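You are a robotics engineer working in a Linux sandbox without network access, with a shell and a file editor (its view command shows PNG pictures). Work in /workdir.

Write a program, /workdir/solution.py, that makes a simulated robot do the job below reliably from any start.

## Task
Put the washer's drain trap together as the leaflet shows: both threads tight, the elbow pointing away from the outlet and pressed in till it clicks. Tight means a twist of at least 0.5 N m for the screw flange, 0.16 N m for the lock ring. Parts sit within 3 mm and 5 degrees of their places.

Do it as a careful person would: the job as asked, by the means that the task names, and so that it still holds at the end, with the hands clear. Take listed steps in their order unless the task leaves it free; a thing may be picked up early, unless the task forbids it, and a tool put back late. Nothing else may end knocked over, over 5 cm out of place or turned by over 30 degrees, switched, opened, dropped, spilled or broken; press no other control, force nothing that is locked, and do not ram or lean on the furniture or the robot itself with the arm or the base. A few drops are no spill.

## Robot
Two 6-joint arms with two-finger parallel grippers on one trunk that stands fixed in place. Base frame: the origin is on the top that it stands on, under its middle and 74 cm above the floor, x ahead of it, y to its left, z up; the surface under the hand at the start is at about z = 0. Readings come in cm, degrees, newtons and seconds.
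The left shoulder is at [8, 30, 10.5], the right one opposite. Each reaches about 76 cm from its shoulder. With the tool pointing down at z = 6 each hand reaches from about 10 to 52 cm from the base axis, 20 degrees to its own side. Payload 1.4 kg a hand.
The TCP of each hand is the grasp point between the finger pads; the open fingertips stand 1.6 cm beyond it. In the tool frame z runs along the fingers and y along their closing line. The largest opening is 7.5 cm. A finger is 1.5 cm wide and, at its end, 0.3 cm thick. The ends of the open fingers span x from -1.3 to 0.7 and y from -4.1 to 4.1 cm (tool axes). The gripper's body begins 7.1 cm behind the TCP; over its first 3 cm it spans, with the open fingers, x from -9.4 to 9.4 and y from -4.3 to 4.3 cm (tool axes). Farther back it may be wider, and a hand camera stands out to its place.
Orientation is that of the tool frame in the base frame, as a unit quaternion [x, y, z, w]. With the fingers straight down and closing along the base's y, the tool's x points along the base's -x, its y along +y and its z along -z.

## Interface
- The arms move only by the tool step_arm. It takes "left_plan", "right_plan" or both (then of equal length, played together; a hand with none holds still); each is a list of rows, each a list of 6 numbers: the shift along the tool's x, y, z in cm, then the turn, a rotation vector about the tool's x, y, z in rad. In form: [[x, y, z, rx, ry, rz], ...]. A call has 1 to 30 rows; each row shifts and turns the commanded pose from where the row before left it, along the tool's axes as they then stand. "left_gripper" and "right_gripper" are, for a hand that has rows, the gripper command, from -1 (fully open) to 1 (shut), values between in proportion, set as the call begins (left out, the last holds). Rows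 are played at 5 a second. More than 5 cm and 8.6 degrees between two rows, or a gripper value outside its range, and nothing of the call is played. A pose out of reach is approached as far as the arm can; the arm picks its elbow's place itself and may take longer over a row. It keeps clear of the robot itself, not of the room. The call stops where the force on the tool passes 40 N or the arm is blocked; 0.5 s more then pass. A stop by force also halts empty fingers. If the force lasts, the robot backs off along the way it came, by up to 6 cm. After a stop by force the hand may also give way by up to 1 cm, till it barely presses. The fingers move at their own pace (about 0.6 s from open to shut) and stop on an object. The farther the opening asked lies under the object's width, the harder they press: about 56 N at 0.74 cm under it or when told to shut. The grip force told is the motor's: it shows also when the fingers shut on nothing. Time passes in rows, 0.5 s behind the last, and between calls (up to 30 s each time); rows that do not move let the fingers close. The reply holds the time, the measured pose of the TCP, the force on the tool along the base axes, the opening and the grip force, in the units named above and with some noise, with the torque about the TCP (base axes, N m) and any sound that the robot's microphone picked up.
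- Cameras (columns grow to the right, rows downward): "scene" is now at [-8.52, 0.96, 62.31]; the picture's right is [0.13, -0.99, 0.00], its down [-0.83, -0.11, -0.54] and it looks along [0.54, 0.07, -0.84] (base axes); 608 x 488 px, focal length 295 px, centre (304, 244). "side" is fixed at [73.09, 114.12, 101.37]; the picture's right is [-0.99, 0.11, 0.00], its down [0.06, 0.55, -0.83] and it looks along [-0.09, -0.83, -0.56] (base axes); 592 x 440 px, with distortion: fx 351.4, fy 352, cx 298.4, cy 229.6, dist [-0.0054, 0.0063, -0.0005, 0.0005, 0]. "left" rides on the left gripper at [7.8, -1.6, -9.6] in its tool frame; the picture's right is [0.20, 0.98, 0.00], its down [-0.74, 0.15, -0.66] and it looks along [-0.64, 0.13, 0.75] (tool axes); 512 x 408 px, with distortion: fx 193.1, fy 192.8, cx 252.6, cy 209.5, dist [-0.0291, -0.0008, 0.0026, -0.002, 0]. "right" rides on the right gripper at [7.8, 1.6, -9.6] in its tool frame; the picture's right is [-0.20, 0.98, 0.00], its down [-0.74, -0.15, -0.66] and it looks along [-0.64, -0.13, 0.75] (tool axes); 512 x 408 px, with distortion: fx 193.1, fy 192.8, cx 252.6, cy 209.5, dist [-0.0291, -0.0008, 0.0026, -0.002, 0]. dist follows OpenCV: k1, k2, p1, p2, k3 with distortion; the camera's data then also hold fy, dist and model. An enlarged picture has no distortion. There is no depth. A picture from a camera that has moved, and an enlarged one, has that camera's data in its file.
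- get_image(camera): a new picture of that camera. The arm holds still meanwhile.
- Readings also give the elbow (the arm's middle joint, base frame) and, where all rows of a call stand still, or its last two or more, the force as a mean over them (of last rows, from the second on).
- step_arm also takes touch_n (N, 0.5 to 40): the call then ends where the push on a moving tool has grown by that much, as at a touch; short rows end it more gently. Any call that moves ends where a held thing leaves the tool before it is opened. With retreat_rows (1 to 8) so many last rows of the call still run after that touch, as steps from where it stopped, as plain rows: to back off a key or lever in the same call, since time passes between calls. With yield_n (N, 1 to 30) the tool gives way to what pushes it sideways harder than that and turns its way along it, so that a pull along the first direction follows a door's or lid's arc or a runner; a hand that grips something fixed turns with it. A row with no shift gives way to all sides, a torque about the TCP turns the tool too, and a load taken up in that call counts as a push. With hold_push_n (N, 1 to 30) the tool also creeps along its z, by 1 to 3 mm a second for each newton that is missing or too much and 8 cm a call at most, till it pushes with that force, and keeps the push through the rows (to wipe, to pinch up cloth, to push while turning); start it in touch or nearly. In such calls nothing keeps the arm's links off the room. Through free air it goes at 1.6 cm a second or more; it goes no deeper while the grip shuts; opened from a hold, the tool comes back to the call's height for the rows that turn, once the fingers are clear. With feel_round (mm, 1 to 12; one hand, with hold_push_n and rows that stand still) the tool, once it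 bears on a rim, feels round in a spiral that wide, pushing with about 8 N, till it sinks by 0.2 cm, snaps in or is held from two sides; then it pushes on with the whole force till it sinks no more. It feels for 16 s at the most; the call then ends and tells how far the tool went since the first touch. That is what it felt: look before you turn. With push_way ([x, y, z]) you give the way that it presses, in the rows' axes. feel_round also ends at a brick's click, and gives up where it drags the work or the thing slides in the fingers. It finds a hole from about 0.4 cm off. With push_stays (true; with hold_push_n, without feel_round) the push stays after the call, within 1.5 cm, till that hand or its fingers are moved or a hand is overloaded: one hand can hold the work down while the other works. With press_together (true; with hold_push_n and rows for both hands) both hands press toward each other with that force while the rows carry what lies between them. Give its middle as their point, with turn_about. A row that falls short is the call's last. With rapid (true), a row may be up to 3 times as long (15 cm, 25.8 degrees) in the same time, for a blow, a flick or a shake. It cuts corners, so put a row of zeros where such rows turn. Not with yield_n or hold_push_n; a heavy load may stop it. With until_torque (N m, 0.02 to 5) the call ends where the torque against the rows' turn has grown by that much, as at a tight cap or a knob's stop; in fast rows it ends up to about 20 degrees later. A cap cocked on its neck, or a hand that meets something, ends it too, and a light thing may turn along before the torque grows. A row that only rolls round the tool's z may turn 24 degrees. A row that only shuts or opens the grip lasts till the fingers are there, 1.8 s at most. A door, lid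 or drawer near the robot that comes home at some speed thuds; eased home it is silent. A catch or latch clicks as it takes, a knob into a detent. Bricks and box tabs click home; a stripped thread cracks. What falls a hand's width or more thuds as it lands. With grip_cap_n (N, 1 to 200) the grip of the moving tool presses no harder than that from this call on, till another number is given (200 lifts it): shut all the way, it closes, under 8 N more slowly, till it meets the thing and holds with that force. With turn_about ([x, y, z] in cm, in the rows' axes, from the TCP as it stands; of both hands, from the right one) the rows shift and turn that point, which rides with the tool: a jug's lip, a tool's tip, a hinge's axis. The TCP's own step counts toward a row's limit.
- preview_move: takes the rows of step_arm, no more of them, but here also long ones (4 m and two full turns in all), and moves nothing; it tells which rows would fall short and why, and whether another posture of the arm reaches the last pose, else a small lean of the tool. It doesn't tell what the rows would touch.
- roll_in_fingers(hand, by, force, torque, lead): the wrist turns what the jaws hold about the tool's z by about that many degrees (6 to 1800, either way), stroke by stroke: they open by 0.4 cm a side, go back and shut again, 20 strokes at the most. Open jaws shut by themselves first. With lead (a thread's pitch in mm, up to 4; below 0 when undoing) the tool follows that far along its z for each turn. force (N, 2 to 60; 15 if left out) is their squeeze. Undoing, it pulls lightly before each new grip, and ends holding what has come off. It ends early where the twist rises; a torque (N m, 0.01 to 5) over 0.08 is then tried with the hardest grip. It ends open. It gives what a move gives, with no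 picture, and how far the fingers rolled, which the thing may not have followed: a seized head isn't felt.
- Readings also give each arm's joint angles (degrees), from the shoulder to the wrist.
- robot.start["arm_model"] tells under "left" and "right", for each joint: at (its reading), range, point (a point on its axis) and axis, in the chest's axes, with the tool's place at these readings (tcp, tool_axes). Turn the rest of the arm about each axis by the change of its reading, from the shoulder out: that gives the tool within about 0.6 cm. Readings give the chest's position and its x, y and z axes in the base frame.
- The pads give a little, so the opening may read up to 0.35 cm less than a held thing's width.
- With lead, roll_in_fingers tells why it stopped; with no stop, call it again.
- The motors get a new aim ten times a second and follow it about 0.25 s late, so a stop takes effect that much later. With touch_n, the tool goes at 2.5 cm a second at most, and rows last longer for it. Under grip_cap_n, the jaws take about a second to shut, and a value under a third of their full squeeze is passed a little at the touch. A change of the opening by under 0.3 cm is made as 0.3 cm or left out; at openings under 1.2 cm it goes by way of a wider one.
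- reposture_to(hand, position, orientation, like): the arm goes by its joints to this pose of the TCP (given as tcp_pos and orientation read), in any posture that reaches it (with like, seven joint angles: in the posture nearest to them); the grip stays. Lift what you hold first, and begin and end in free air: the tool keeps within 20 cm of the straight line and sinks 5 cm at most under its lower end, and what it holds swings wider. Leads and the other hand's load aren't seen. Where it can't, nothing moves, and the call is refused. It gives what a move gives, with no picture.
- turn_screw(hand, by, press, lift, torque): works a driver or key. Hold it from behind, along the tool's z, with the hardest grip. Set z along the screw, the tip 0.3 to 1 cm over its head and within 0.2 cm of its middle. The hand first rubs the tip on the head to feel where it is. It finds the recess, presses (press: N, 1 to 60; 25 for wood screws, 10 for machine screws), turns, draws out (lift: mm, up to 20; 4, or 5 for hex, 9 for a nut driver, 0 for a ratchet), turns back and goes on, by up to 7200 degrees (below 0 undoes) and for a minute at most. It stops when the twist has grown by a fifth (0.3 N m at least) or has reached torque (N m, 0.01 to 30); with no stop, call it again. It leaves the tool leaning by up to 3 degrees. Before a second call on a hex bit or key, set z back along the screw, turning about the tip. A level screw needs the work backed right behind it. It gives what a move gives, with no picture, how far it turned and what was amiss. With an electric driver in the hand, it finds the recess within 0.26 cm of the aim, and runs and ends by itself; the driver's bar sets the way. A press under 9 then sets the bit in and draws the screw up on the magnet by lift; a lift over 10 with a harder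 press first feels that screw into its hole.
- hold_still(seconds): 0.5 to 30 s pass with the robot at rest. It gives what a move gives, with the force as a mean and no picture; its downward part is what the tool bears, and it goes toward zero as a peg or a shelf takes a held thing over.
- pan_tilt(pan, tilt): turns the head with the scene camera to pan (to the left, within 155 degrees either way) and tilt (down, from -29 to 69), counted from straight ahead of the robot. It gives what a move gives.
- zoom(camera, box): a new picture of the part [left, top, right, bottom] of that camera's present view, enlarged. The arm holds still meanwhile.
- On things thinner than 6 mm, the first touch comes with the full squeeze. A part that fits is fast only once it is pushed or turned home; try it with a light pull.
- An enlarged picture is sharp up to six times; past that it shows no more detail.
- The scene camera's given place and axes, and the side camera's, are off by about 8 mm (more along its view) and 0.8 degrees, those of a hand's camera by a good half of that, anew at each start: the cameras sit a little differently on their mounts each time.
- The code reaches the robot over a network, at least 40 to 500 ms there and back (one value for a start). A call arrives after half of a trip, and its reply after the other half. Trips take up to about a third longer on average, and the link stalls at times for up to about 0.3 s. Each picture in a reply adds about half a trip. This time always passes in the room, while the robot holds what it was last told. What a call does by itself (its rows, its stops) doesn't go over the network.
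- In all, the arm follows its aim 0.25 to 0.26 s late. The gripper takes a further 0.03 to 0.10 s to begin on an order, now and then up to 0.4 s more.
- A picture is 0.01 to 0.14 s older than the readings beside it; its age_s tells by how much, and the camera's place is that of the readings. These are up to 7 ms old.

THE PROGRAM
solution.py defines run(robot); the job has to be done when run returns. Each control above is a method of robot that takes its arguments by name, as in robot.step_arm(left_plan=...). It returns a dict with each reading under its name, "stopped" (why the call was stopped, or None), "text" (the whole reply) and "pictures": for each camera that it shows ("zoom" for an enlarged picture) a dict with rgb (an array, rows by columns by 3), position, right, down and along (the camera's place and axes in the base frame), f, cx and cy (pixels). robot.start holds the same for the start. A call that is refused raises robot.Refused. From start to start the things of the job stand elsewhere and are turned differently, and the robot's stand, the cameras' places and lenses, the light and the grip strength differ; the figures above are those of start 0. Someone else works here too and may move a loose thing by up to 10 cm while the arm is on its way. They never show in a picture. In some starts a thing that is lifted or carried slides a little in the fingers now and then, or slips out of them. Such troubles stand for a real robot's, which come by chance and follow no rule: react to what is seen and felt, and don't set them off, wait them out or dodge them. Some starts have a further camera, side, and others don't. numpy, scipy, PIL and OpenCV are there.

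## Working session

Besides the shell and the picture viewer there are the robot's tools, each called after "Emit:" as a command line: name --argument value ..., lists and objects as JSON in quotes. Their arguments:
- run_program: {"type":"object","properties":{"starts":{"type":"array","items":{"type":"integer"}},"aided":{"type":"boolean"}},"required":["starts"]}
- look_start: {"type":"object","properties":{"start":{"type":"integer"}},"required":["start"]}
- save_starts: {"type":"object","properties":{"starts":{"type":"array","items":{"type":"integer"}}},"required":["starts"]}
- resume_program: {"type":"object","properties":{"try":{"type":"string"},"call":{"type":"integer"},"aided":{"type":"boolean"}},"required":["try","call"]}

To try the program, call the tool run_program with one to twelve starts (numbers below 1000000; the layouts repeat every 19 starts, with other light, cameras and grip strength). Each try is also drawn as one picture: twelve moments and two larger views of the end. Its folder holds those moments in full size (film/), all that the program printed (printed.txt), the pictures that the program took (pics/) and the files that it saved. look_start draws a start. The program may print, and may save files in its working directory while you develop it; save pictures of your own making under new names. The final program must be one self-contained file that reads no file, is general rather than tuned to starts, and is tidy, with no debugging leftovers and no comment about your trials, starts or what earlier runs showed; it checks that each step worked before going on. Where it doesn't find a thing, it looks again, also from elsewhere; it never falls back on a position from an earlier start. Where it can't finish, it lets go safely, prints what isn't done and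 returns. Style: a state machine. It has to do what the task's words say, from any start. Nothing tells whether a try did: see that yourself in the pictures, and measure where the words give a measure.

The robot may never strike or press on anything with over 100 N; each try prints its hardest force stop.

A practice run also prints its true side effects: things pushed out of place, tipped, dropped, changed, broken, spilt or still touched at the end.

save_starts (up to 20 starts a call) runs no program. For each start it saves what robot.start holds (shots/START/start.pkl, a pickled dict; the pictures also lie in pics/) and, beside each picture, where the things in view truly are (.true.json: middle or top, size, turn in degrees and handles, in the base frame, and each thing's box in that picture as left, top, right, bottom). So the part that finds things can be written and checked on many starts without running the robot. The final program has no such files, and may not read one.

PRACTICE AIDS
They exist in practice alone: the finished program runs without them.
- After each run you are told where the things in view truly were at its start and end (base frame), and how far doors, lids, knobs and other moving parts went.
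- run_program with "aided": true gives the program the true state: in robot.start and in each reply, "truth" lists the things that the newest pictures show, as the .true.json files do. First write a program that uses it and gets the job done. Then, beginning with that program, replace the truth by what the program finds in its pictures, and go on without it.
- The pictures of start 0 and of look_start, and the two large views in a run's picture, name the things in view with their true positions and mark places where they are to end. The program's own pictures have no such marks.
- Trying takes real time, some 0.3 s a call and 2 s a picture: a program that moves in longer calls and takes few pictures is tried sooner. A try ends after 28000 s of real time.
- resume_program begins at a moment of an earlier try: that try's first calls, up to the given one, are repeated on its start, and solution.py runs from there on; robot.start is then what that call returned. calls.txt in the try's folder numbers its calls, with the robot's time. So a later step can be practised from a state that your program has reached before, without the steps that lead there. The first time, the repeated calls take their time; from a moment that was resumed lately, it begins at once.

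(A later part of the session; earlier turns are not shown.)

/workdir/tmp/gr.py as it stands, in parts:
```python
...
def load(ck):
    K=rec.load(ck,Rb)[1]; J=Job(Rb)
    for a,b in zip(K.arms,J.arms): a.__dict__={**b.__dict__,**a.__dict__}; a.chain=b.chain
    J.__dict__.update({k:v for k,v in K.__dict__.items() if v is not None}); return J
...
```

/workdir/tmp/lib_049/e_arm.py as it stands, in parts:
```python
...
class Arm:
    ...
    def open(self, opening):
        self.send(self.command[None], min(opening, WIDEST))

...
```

View /workdir/runs/051_start117/film.png

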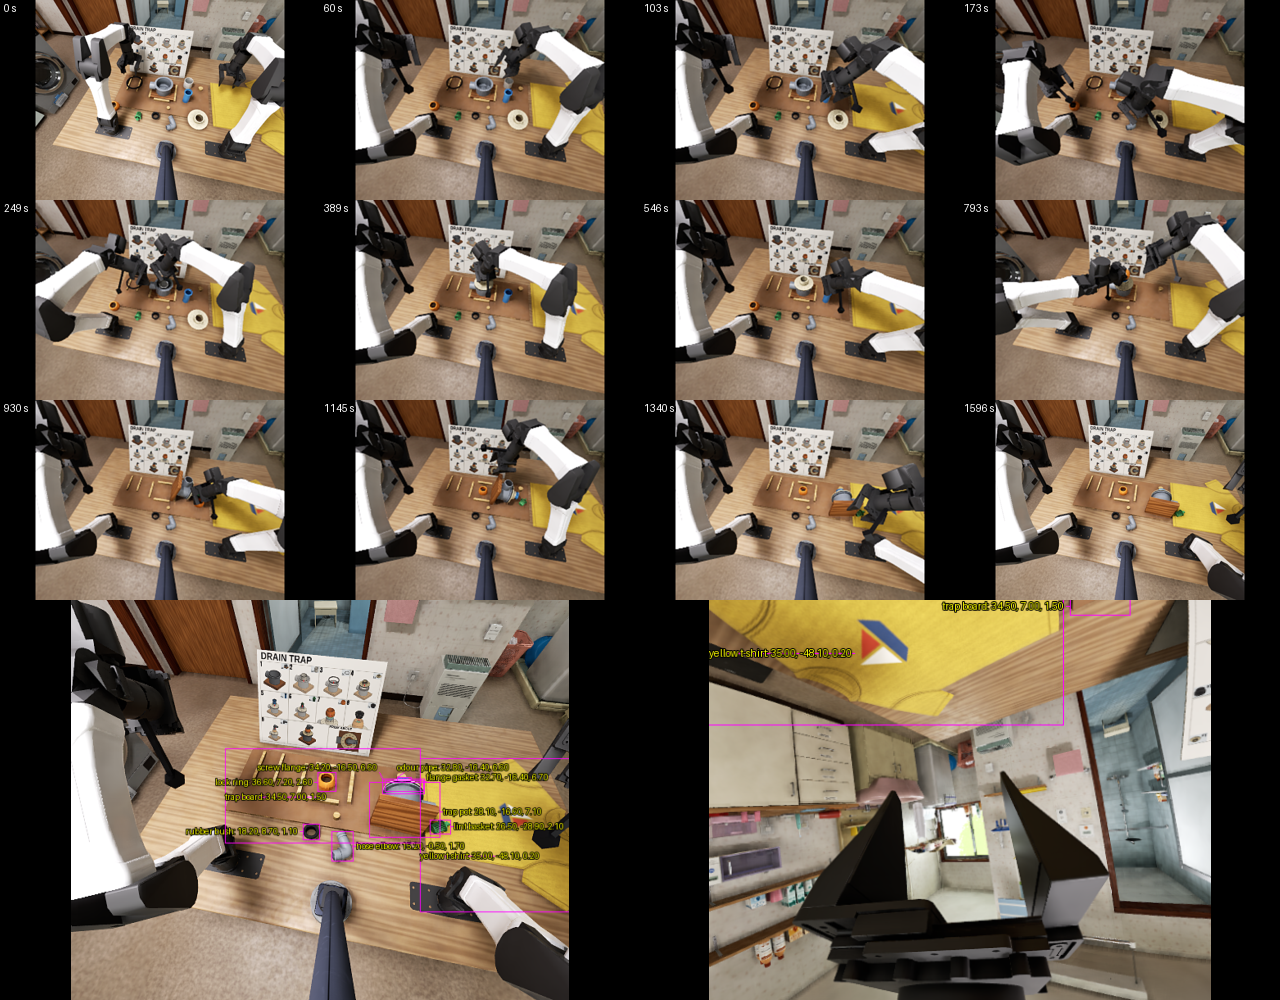

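```bash
cd /workdir && python - <<'E'
import glob,json,os,re
calls=[l.split() for l in open('runs/051_start117/calls.txt')]
z=[c for c in calls if c[3]=='zoom']
pics=sorted(glob.glob('runs/051_start117/pics/*_zoom.png'),key=lambda f:int(os.path.basename(f).split('_')[0]))
print(len(z),len(pics),pics[0],list(json.load(open(pics[0][:-3]+'json'))))
sel=[(c,p) for c,p in zip(z,pics) if int(c[0]) in (475,483,487,489,490,495,496,505,506,511,512,526,527,556,557,561)]
import cv2,numpy as np
T=[]
for c,p in sel:
    im=cv2.resize(cv2.imread(p),(340,272)); cv2.putText(im,'%s %ss'%(c[0],c[1]),(4,16),0,.55,(0,255,255),2); T.append(im)
    j=json.load(open(p[:-3]+'json')); print(c[0],np.round(j['position'],1),np.round(j['along'],2))
while len(T)%4: T.append(T[0]*0)
cv2.imwrite('tmp/m.jpg',np.vstack([np.hstack(T[i:i+4]) for i in range(0,len(T),4)]))
E
```

```text
343 343 runs/051_start117/pics/004_zoom.png ['position', 'right', 'down', 'along', 'f', 'cx', 'cy', 'age_s']
475 [22.3 23.1 13.7] [-0.13  0.88 -0.47]
483 [22.6 22.8 14.2] [-0.11  0.88 -0.47]
487 [23.7 13.6 14.8] [ 0.8  -0.54  0.26]
489 [23.8 13.6 14.8] [ 0.8  -0.54  0.26]
490 [ 28.9 -15.7  27. ] [ 0.49  0.84 -0.21]
495 [24.5 12.9 12.8] [ 0.77 -0.52  0.37]
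496 [ 28.9 -15.7  27. ] [ 0.49  0.85 -0.21]
505 [23.6 13.4 15.2] [ 0.81 -0.54  0.23]
506 [ 27.6 -15.2  24.9] [ 0.28  0.95 -0.13]
511 [24.3 12.9 13.6] [ 0.79 -0.53  0.31]
512 [ 27.6 -15.2  24.8] [ 0.28  0.95 -0.13]
526 [24.2 12.9 14.5] [ 0.81 -0.52  0.26]
527 [ 28.2 -16.   26.2] [ 0.13  0.99 -0.09]
556 [24.5 12.5 14.1] [ 0.81 -0.51  0.28]
557 [ 28.2 -16.1  26.5] [ 0.13  0.99 -0.08]
561 [24.5 12.6 16. ] [ 0.81 -0.51  0.28]
```

View /workdir/tmp/m.jpg

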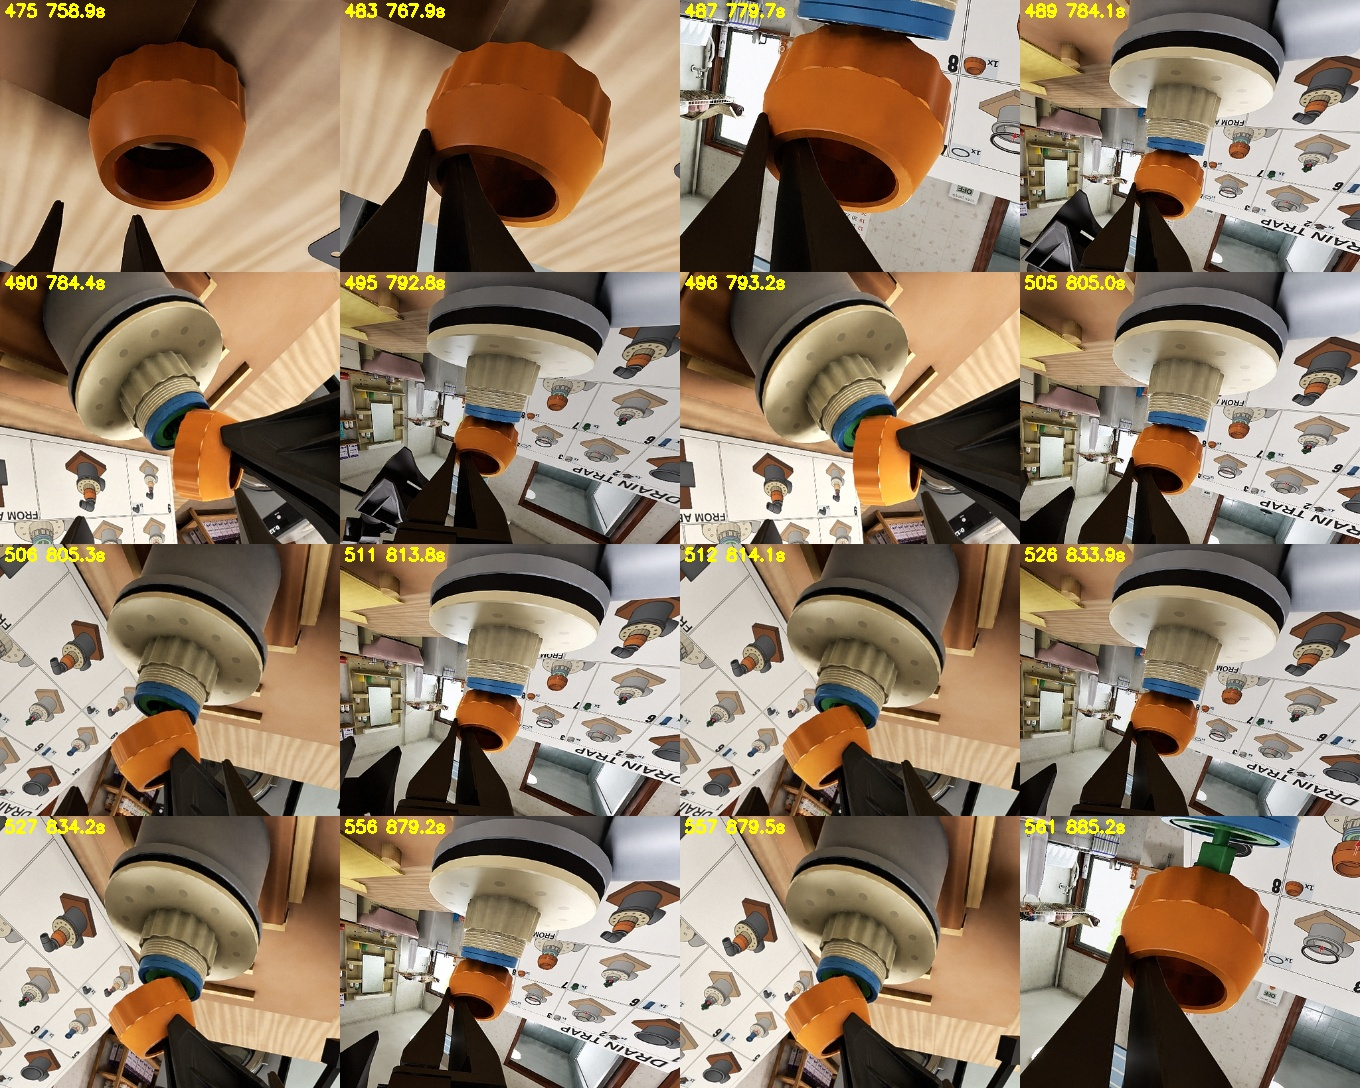

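```bash
cd /workdir && cmp solution.py tmp/solution_051.py && echo same && wc -l solution.py && ls runs | tail -15 && grep -nE "open\(|pickle|truth|imwrite|\.save\(|np\.load" solution.py | head
```

```text
same
2292 solution.py
049_start110
049_start99
050_start90
051_start111
051_start112
051_start113
051_start114
051_start115
051_start116
051_start117
051_start118
051_start119
051_start120
051_start121
051_start122
1041:    def open(self, opening):
1289:            arm.open(opening)
1713:                arm.open(grasp.opening)
1758:        arm.open(arm.width + (.8 if tight else SPARE + .2))
1767:        arm.open(max(arm.width + (.8 if arm.width < 2.5 else SPARE), arm.opening))
1996:        grasp.arm.open(grasp.opening)
2127:        arm.open(WIDEST)
2144:        arm.open(WIDEST)
2169:        arm.open(WIDEST)
2186:        arm.open(WIDEST)
```

```bash
cd /workdir && cat lib/h_job.py
```

```text
from g_hands import *


# --------------------------------------------------------------------------------------------------------------- job

PATIENCE = 16       # setbacks borne with one part,
ENDURANCE = 200     # and steps of any kind
LEAD = .2           # of both threads
WRIGGLE = np.array([1, 2, 1, 0, -1, -2, -1, 0, 0]) * 2.5 * DEG


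def proud(part, T, height):
    """How far the higher side of a part stands above a height, or its axis off the trap's."""
    return max(T[2, 3] - height + norm(part.skin[:, :2]).min() * tilt_of(T), norm(T[:2, 3]) - .1, 4 * tilt_of(T))


class Job(Hands):
    """The state machine. Each state is a method that returns the next one, or None at the end."""

    def __init__(self, robot):
        super().__init__(robot)
        self.grasp, self.yaw, self.ready, self.faults = None, 0., False, []
        self.last = np.zeros(3)     # where the part in work was last known to be
        self.mishaps = Trouble, robot.Refused, ValueError
        self.begin_part()

    def begin_part(self):
        self.steps = self.setbacks = self.fumbles = self.catches = self.strokes = 0
        self.turned, self.axis, self.tried = 0., np.zeros(3), []
        self.placed = False         # it rests on the trap
        self.fast = False           # its thread is tight, or it has clicked

    @property
    def part(self):
        return PARTS[len(self.built)]

    @property
    def missing(self):
        return [part for part in PARTS if part not in self.poses]

    def step(self, state):
        self.steps += 1
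        try:
            return self.give_up if self.steps == ENDURANCE else state()
        except Dropped as trouble:
            self.last, self.arm.load = self.arm.tool[:3, 3], None
            return self.after(trouble, self.recover)
        except self.mishaps as trouble:
            return self.after(trouble, self.recover if self.ready else self.get_bearings)

    def after(self, setback, state):
        """The state to go on with after a setback."""
        print('Setback: %s.' % setback)
        self.setbacks += 1 if self.ready else 4
        return state if self.setbacks <= PATIENCE else self.give_up

    # -- getting to know the place

    def start(self):
        for arm in self.arms:
            arm.glide(pose(turn(1, -15 * DEG) @ arm.tool[:3, :3], arm.tool[:3, 3] + [-3, 0, 7]), 2.)
        for arm in self.arms:
            self.find_mount(arm)
        return self.get_bearings

    def get_bearings(self):
        self.sightings = []
        for arm in self.arms:
            arm.stand, arm.errors = np.eye(4), np.zeros(len(ERRORS))
        for arm in self.arms:
            if not self.station_known:
                self.make_room(arm)
                self.find_station(arm)
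        if not self.station_known:
            raise Trouble('the pot was not found')
        for arm in self.arms:
            self.make_room(arm)
            self.learn(arm)
        self.ready, self.setbacks = True, 0
        return self.take_stock

    def take_stock(self):
        for arm in self.arms[::-1]:
            if self.leaflet[0] is not LEAFLET:
                self.make_room(arm)
                self.find_leaflet(arm)
        self.survey(self.missing)
        return self.pick

    def find_again(self):
        """Looks for the part round where it last was, then everywhere."""
        arm, part, place = self.arm, self.part, self.last * [1, 1, 0]
        self.poses.pop(part, None)
        self.rise(arm)
        self.keep_above = TALLEST
        self.placed = norm(place) < 7 and self.search_trap(arm, part)
        if not self.placed and self.aim(arm, place, 30, 70 * DEG, radius=8, of=[STATION] + PARTS):
            self.search(part, [self.snap(arm, place, 20)])
        if self.missing:
            self.survey(self.missing)
        self.keep_above = 0.
        if part not in self.poses:
            self.placed = self.search_trap(arm, part)
        if part not in self.poses:
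            self.setbacks += 4
            raise Missing('the %s was not found' % part.name)
        return self.check if self.placed else self.pick

    # -- bringing a part to its place

    def pick(self):
        part = self.part
        if part not in self.poses:
            return self.find_again
        self.last = apply(self.poses[part], part.centre)
        self.grasp = self.approach(part, self.grasps(part, self.poses[part]))
        self.tried.append(replace(self.grasp, tool=self.poses[part] @ self.grasp.tool))
        self.seize(self.grasp, part, self.placed)
        self.placed, self.fumbles = False, 0
        self.lift(self.arm)
        self.feel(self.arm)
        return self.carry

    def tool_for(self, height, twist=0.):
        """The tool's pose for the part at a height on the trap's axis."""
        return shift(z=height) @ spin(self.yaw + twist) @ inv(self.arm.hold)

    def carry(self):
        arm, part = self.arm, self.part
        self.yaw = self.yaw_for(self.grasp, part, arm.hold)
        if self.yaw is None:
            return self.after('the %s sits badly in the fingers' % part.name, self.change_grip)
        self.travel(arm, arm.joints_for(self.tool_for(part.entry + 2)))
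        self.feel(arm)
        self.watch(arm, part.entry)
        self.gauge()
        arm.bias = np.zeros(6)
        return self.align

    def change_grip(self):
        """A part that is upside down, or gains nothing by being set down, goes to the other hand. Not a black one,
        which the cameras can't tell from the hand that holds it."""
        upside_down = self.arm.hold[2, 2] > .4
        return self.hand_over if self.part.tint != 'black' and (upside_down or self.setbacks > 4) else self.set_down

    def hand_over(self):
        """Passes the part to the other hand, which takes it the way it has to be held."""
        giver, part, meeting = self.arm, self.part, self.meeting(self.arm)
        if meeting is None:
            return self.set_down
        grasp, T = meeting
        self.make_room(giver)
        self.travel(giver, giver.joints_for(T @ inv(giver.hold)))
        self.feel(giver)
        T = giver.tool @ giver.hold
        grasp.arm.open(grasp.opening)
        self.travel(grasp.arm, grasp.arm.joints_for(grasp.over(T, 7.)))
        try:
            self.poses[part] = T
            self.seize(grasp, part, False)
            self.arm, self.grasp = grasp.arm, grasp
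        finally:
            self.poses.pop(part, None)
            self.retire(self.other(self.arm))
        self.feel(self.arm)
        return self.carry

    def gauge(self):
        """Measures the part in the hand against the trap."""
        arm, part = self.arm, self.part
        T = self.measure(part, [arm.tool @ arm.hold], spread(.2, 2 * DEG))
        if T is None or arm.width < EMPTY:
            raise Missing('the %s is not seen in the fingers' % part.name)
        arm.hold = inv(arm.tool) @ T
        return T

    def align(self):
        """Has the part hover right over its place."""
        arm, part, dips = self.arm, self.part, 0
        height, within = part.entry + .45, .25 if part is CUP else .09
        for attempt in range(6):
            for _ in range(4):
                arm.dip(self.tool_for(height), max(.8 - .1 * dips, .4))
                dips += 1
                if norm((arm.tool @ arm.hold)[:2, 3]) < within + .02 * attempt:
                    break
            T = self.gauge()
            if norm(T[:2, 3]) < within + .02 * (1 + attempt) and tilt_of(T) < (1.5 + .3 * attempt) * DEG:
                return self.insert
        raise Trouble('the %s could not be lined up' % part.name)

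    def insert(self):
        """Lowers the part by stages and sees that it follows. Where it stalls, it is centred anew and wriggled."""
        arm, part, lowest, stalls = self.arm, self.part, self.part.release - .15, 0
        z, height = (arm.tool @ arm.hold)[2, 3], max(part.entry - .65, lowest)
        pressing = dict(touching=True, bias=arm.bias)
        arm.sink(z - height)
        while True:
            T = self.gauge()
            stalled = T[2, 3] > height + .1 + .12 * (z - height)
            z = T[2, 3]
            if tilt_of(T) < 5 * DEG and z < part.release + (.5 if stalls and not part.twist else .25):
                return self.let_go
            if tilt_of(T) > 5 * DEG or stalled and stalls == 3:
                break
            height = max(z - (3.5 if z < part.entry - .75 and not stalled else .55), lowest - .2 * stalled)
            if stalled:
                stalls += 1
                arm.settle(self.tool_for(z + .03), arm.hold[:3, 3], .05, .15, 4)
                arm.trace(self.tool_for(np.interp(range(9), [0, 2], [z, height]), WRIGGLE), **pressing)
            else:
                arm.glide(self.tool_for(height), .3, arm.hold[:3, 3], **pressing)
        self.lift(arm, 0.)
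        self.catches += 1
        return self.after('the %s caught on its way in' % part.name, self.align if self.catches % 5 else self.set_down)

    def let_go(self):
        self.placed, self.turned = True, 0.
        self.release(self.arm, self.arm.tool @ self.arm.hold)
        return self.withdraw

    def withdraw(self):
        self.last = apply(self.poses[self.part], self.part.centre)
        self.back_off(self.arm, 5.)
        return self.check

    def check(self):
        """Sees how the part sits on the trap, and what is left to do with it."""
        part = self.part
        home = shift(z=part.seat) @ pose(levelled(self.poses[part]))
        if not self.faces(self.other(self.arm), part.entry * Z):
            self.watch(self.arm, part.entry)
        T = self.measure(part, [self.poses[part], home], spread(.2, np.array([2, 2, 4]) * DEG), 1., 2)
        if T is None:
            self.placed = False
            raise Missing('the %s is not seen on the trap' % part.name)
        self.poses[part] = T
        if part is ELBOW and not self.fast and proud(part, T, part.release) < .45:
            return self.point
        if part is ELBOW and self.fast and abs(off_course(T)) > 5 * DEG:
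            self.faults.append('the elbow does not point away from the outlet')
        if part.twist and not self.fast and (self.turned > np.pi or proud(part, T, part.release) < .3):
            return self.reach_round
        if part is GASKET and .2 + .03 * self.strokes < proud(part, T, part.seat) < 1.2 and self.strokes < 4:
            return self.nudge_gasket
        if proud(part, T, part.seat) < (.33 if part is GASKET else .45) and (self.fast or not part.twist):
            return self.next_part
        if self.fast:
            self.faults.append('the %s is fast but seems not to be home' % part.name)
            return self.next_part
        self.strokes = 0
        return self.after('the %s is not in its place' % part.name, self.pick)

    def next_part(self):
        part = self.part
        if part is not ELBOW:
            self.poses[part] = shift(z=part.seat)
        self.built.append(part)
        self.begin_part()
        return self.finish if part is PARTS[-1] else self.pick

    def nudge_gasket(self):
        """Pushes a gasket that hangs on the pot's lip from its low side, with the shut fingertips."""
        T, options = self.poses[GASKET], []
        low = unit((T[:3, 2] * 10 + T[:3, 3]) * [1, 1, 0])
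        for arm, grip in product(self.arms, GASKET.grips):
            tools = shift(z=GASKET.seat - .5) @ grip.tools
            off = np.abs(wrap(heading_of(apply(tools, grip.centre)) - heading_of(low)))
            tools = pose(p=1.5 * low) @ tools
            costs = grip.costs + cramp(arm, tools) + cramp(arm, shift(z=3.) @ tools) + off / (8 * DEG)
            options += [(costs[k], arm, tools[k], grip) for k in np.argsort(costs)[:20] if costs[k] < np.inf]
        for _, arm, tool, grip in sorted(options, key=itemgetter(0)):
            if self.clearance(arm, arm.joints_for(tool[None]), 0., [GASKET], with_other=False) > .2:
                break
        else:
            raise Trouble('no way to push the gasket')
        self.arm, self.strokes = arm, self.strokes + 1
        self.make_room(arm)
        arm.shut(10)
        self.travel(arm, arm.joints_for(shift(z=3.) @ tool))
        tool = self.drift(arm, GASKET) @ tool
        arm.glide(shift(z=.4) @ tool, .5)
        arm.settle(tool, grip.centre, .2, .2)
        arm.glide(pose(p=-1.15 * low) @ tool, .3, touching=True)
        arm.glide(tool, .5)
        arm.glide(shift(z=3.) @ tool)
        arm.open(WIDEST)
        return self.check

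    # -- threads

    @property
    def level(self):
        return max(self.part.release - LEAD * self.turned / (2 * np.pi), self.part.seat)

    def reach_round(self):
        """Puts the open fingers round the threaded part."""
        arm, part, grip = self.arm, self.part, self.part.grips[0]
        self.poses[part] = shift(z=self.level)
        self.make_room(arm)
        pitch, headings = self.sweep(arm, part, self.level)
        self.grasp = Grasp(arm, grip, grip.tool(np.median(headings), pitch))
        self.approach(part, [self.grasp])
        arm.open(WIDEST)
        self.axis = apply(self.drift(arm, part), self.level * Z) - self.level * Z
        arm.glide(pose(p=self.axis) @ self.grasp.over(self.poses[part], .2), .7)
        return self.screw

    def screw(self):
        """Turns the part by one stroke."""
        arm, part, grip = self.arm, self.part, self.part.grips[0]
        if self.turned > 2 * np.pi * (2 + (part.release - part.seat) / LEAD):
            self.turned = 0.
            raise Trouble('the thread of the %s does not take' % part.name)
        pitch, headings = self.sweep(arm, part, self.level)
        centre = pose(p=self.axis + self.level * Z)
        now = headings.mean() + wrap(heading_of(arm.tool[:3, 1]) - np.pi / 2 - headings.mean())
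        arm.trace(shift(z=.1) @ centre @ grip.tool(np.linspace(now, headings[0], 14)[1:], pitch))
        arm.settle(centre @ grip.tool(headings[0], pitch), grip.centre, .2, .25, 4)
        arm.shut(part.force)
        if not grip.fits(arm.width):
            raise Trouble('the fingers did not take the %s' % part.name)
        first = arm.tool
        stopped = self.swivel(headings[1:] - headings[0], self.axis, until_torque=part.twist)
        self.turned -= wrap(twist_to(first, arm.tool, self.axis)[5] + np.pi / 2) - np.pi / 2
        if stopped:
            return self.tighten
        arm.relax()
        arm.open(WIDEST)
        return self.screw

    def swivel(self, angles, axis, **options):
        """Turns the hand about an upright axis."""
        poses = pose(p=axis) @ spin(angles) @ pose(p=-axis) @ self.arm.tool
        return self.arm.trace(poses, touching=True, **options)

    def tighten(self):
        """Leans into the turn and feels whether the thread holds its twist."""
        arm, part = self.arm, self.part
        for _ in range(10):
            arm.lean(spin(-1 * DEG))
            self.fast = arm.reply[arm.side + '_torque'][2] > part.twist + .15
            if self.fast:
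                break
        arm.relax()
        arm.open(WIDEST)
        self.poses[part] = shift(z=self.level)
        return self.withdraw if self.fast else self.screw

    # -- the elbow

    def point(self):
        """Turns the elbow in the bush as far toward its heading as one grasp allows."""
        self.strokes += 1
        if self.strokes > 10:
            return self.give_up
        self.grasp, angles = self.stroke(self.poses[ELBOW])
        self.approach(ELBOW, [self.grasp])
        self.seize(self.grasp, ELBOW, True)
        arm = self.arm
        self.swivel(angles[1:], (arm.tool @ arm.hold)[:3, 3])
        if abs(off_course(arm.tool @ arm.hold)) < 12 * DEG and self.grasp.can_press(arm.q):
            return self.press
        return self.leave_elbow

    def leave_elbow(self):
        heading = heading_of((self.arm.tool @ self.arm.hold)[:3, 0])
        self.release(self.arm, shift(z=ELBOW.seat + .2 * (not self.fast)) @ spin(heading))
        return self.withdraw

    def press(self):
        """Sets the elbow's heading by sight, then presses harder and harder until it clicks."""
        arm = self.arm
        self.watch(arm, ELBOW.seat + 4, 45 * DEG)
        for _ in range(6):
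            T = self.gauge()
            if abs(off_course(T)) < 1 * DEG:
                break
            self.swivel(off_course(T) * np.array([.5, 1]), T[:3, 3])
        on_axis, arm.clicked, force = apply(arm.hold, 4 * Z), False, 0.
        with suppress(Trouble):
            while not arm.clicked and force < PRESS:
                force += 4
                arm.bear(on_axis, force)
            for share in (.6, .3, 0.):
                arm.bear(on_axis, share * force)
        self.fast = arm.clicked
        return self.leave_elbow

    # -- trouble and the end

    def recover(self):
        """Sees what the hand holds, gets it free and takes the work up again."""
        arm = self.arm
        arm.resync()
        arm.relax()
        if arm.load:
            self.last = apply(arm.tool @ arm.hold, arm.load.centre)
            if self.placed:
                self.release(arm, arm.tool @ arm.hold)
            elif arm.width < EMPTY:
                arm.load = None
            else:
                self.fumbles += 1
                with suppress(Missing, OutOfReach):
                    self.lift(arm, 2.)
                    self.feel(arm, widely=True)
                return self.carry if self.fumbles < 3 else self.set_down
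        if arm.opening < arm.width + .3:
            arm.open(arm.width + 1)
        with suppress(Trouble):
            self.back_off(arm)
        return self.check if self.placed and self.part in self.poses else self.find_again

    def set_down(self):
        """Puts the part on a free spot, to take it anew."""
        arm = self.arm
        T = self.berth(arm)
        self.make_room(arm)
        self.travel(arm, arm.joints_for(shift(z=3.) @ T @ inv(arm.hold)))
        arm.glide(T @ inv(arm.hold), .4, touching=True)
        self.last = apply(T, arm.load.centre)
        self.release(arm, T)
        self.back_off(arm)
        return self.find_again

    def give_up(self):
        self.faults.append('not built in: ' + ', '.join(part.name for part in PARTS[len(self.built):]))
        with suppress(*self.mishaps):
            if self.arm.load and not self.placed:
                self.set_down()
        with suppress(*self.mishaps):
            if self.arm.opening < self.arm.width + .3:
                self.arm.relax()
                self.arm.open(self.arm.width + 1)
                self.arm.load = None
                self.back_off(self.arm)
        return self.finish

    def finish(self):
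        for arm in (self.other(self.arm), self.arm):
            with suppress(*self.mishaps):
                self.park(arm)
        print('Not done: %s.' % '; '.join(self.faults) if self.faults else 'The drain trap is put together.')
        return None


def run(robot):
    job = Job(robot)
    state = job.start
    while state:
        state = job.step(state)
```

```bash
cd /workdir && ls runs/051_start117 && cat runs/051_start117/printed.txt && sed -n '470,580p' runs/051_start117/calls.txt | cut -c1-170
```

```text
calls.txt
film
film.png
pics
printed.txt
solution.py
Setback: the left arm cannot get there.
Setback: the left arm cannot get there.
Setback: the lock ring is not seen in the fingers.
Setback: the lock ring is not seen in the fingers.
Setback: the lock ring could not be lined up.
Setback: the lock ring is not seen on the trap.
Setback: the lock ring was not found.
Setback: the lock ring is not where it was.
Setback: the lock ring is not where it was.
Setback: the lock ring is not where it was.
Setback: the lock ring is not where it was.
Setback: the lock ring is not where it was.
Setback: the lock ring is not where it was.
Not done: not built in: lock ring, bush, elbow.
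470 752.7 s step_arm
471 752.9 s preview_move
472 756.3 s step_arm
473 756.5 s zoom
474 758.7 s step_arm
475 758.9 s zoom
476 760.4 s step_arm
477 761.3 s step_arm
478 762.5 s step_arm
479 763.6 s step_arm
480 764.4 s step_arm
481 765.9 s step_arm
482 767.8 s step_arm
483 767.9 s zoom
484 771.1 s step_arm
485 777.2 s step_arm
486 779.5 s step_arm
487 779.7 s zoom
488 784.0 s step_arm
489 784.1 s zoom
490 784.4 s zoom
491 787.7 s step_arm
492 789.4 s step_arm
493 791.0 s step_arm
494 792.7 s step_arm
495 792.8 s zoom
496 793.2 s zoom
497 795.9 s reposture_to
498 796.7 s step_arm
499 798.1 s step_arm
500 798.3 s zoom
501 800.7 s step_arm
502 800.9 s zoom
503 803.7 s step_arm
504 804.8 s step_arm
505 805.0 s zoom
506 805.3 s zoom
507 808.7 s step_arm
508 810.4 s step_arm
509 812.0 s step_arm
510 813.7 s step_arm
511 813.8 s zoom
512 814.1 s zoom
513 816.9 s reposture_to
514 817.8 s step_arm
515 819.2 s step_arm
516 819.4 s zoom
517 821.9 s step_arm
518 822.0 s zoom
519 824.1 s step_arm
520 824.2 s zoom
521 824.5 s zoom
522 828.8 s step_arm
523 830.5 s step_arm
524 832.1 s step_arm
525 833.8 s step_arm
526 833.9 s zoom
527 834.2 s zoom
528 838.0 s step_arm
529 839.7 s step_arm
530 841.3 s step_arm
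531 843.0 s step_arm
532 843.1 s zoom
533 843.4 s zoom
534 847.0 s step_arm
535 848.6 s step_arm
536 850.3 s step_arm
537 851.9 s step_arm
538 852.0 s zoom
539 852.3 s zoom
540 856.0 s step_arm
541 857.6 s step_arm
542 859.3 s step_arm
543 860.9 s step_arm
544 861.1 s zoom
545 861.4 s zoom
546 865.0 s step_arm
547 866.6 s step_arm
548 868.4 s step_arm
549 870.0 s step_arm
550 870.2 s zoom
551 870.5 s zoom
552 874.1 s step_arm
553 875.7 s step_arm
554 877.4 s step_arm
555 879.0 s step_arm
556 879.2 s zoom
557 879.5 s zoom
558 882.7 s reposture_to
559 883.6 s step_arm
560 885.0 s step_arm
561 885.2 s zoom
562 890.3 s step_arm
563 891.5 s step_arm
564 895.2 s step_arm
565 896.6 s step_arm
566 898.9 s step_arm
567 899.8 s step_arm
568 900.6 s step_arm
569 902.5 s step_arm
570 903.5 s step_arm
571 906.8 s step_arm
572 907.0 s zoom
573 909.6 s step_arm
574 909.7 s zoom
575 914.0 s step_arm
576 914.2 s zoom
577 921.0 s step_arm
578 922.1 s step_arm
579 922.2 s preview_move
580 924.8 s step_arm
```

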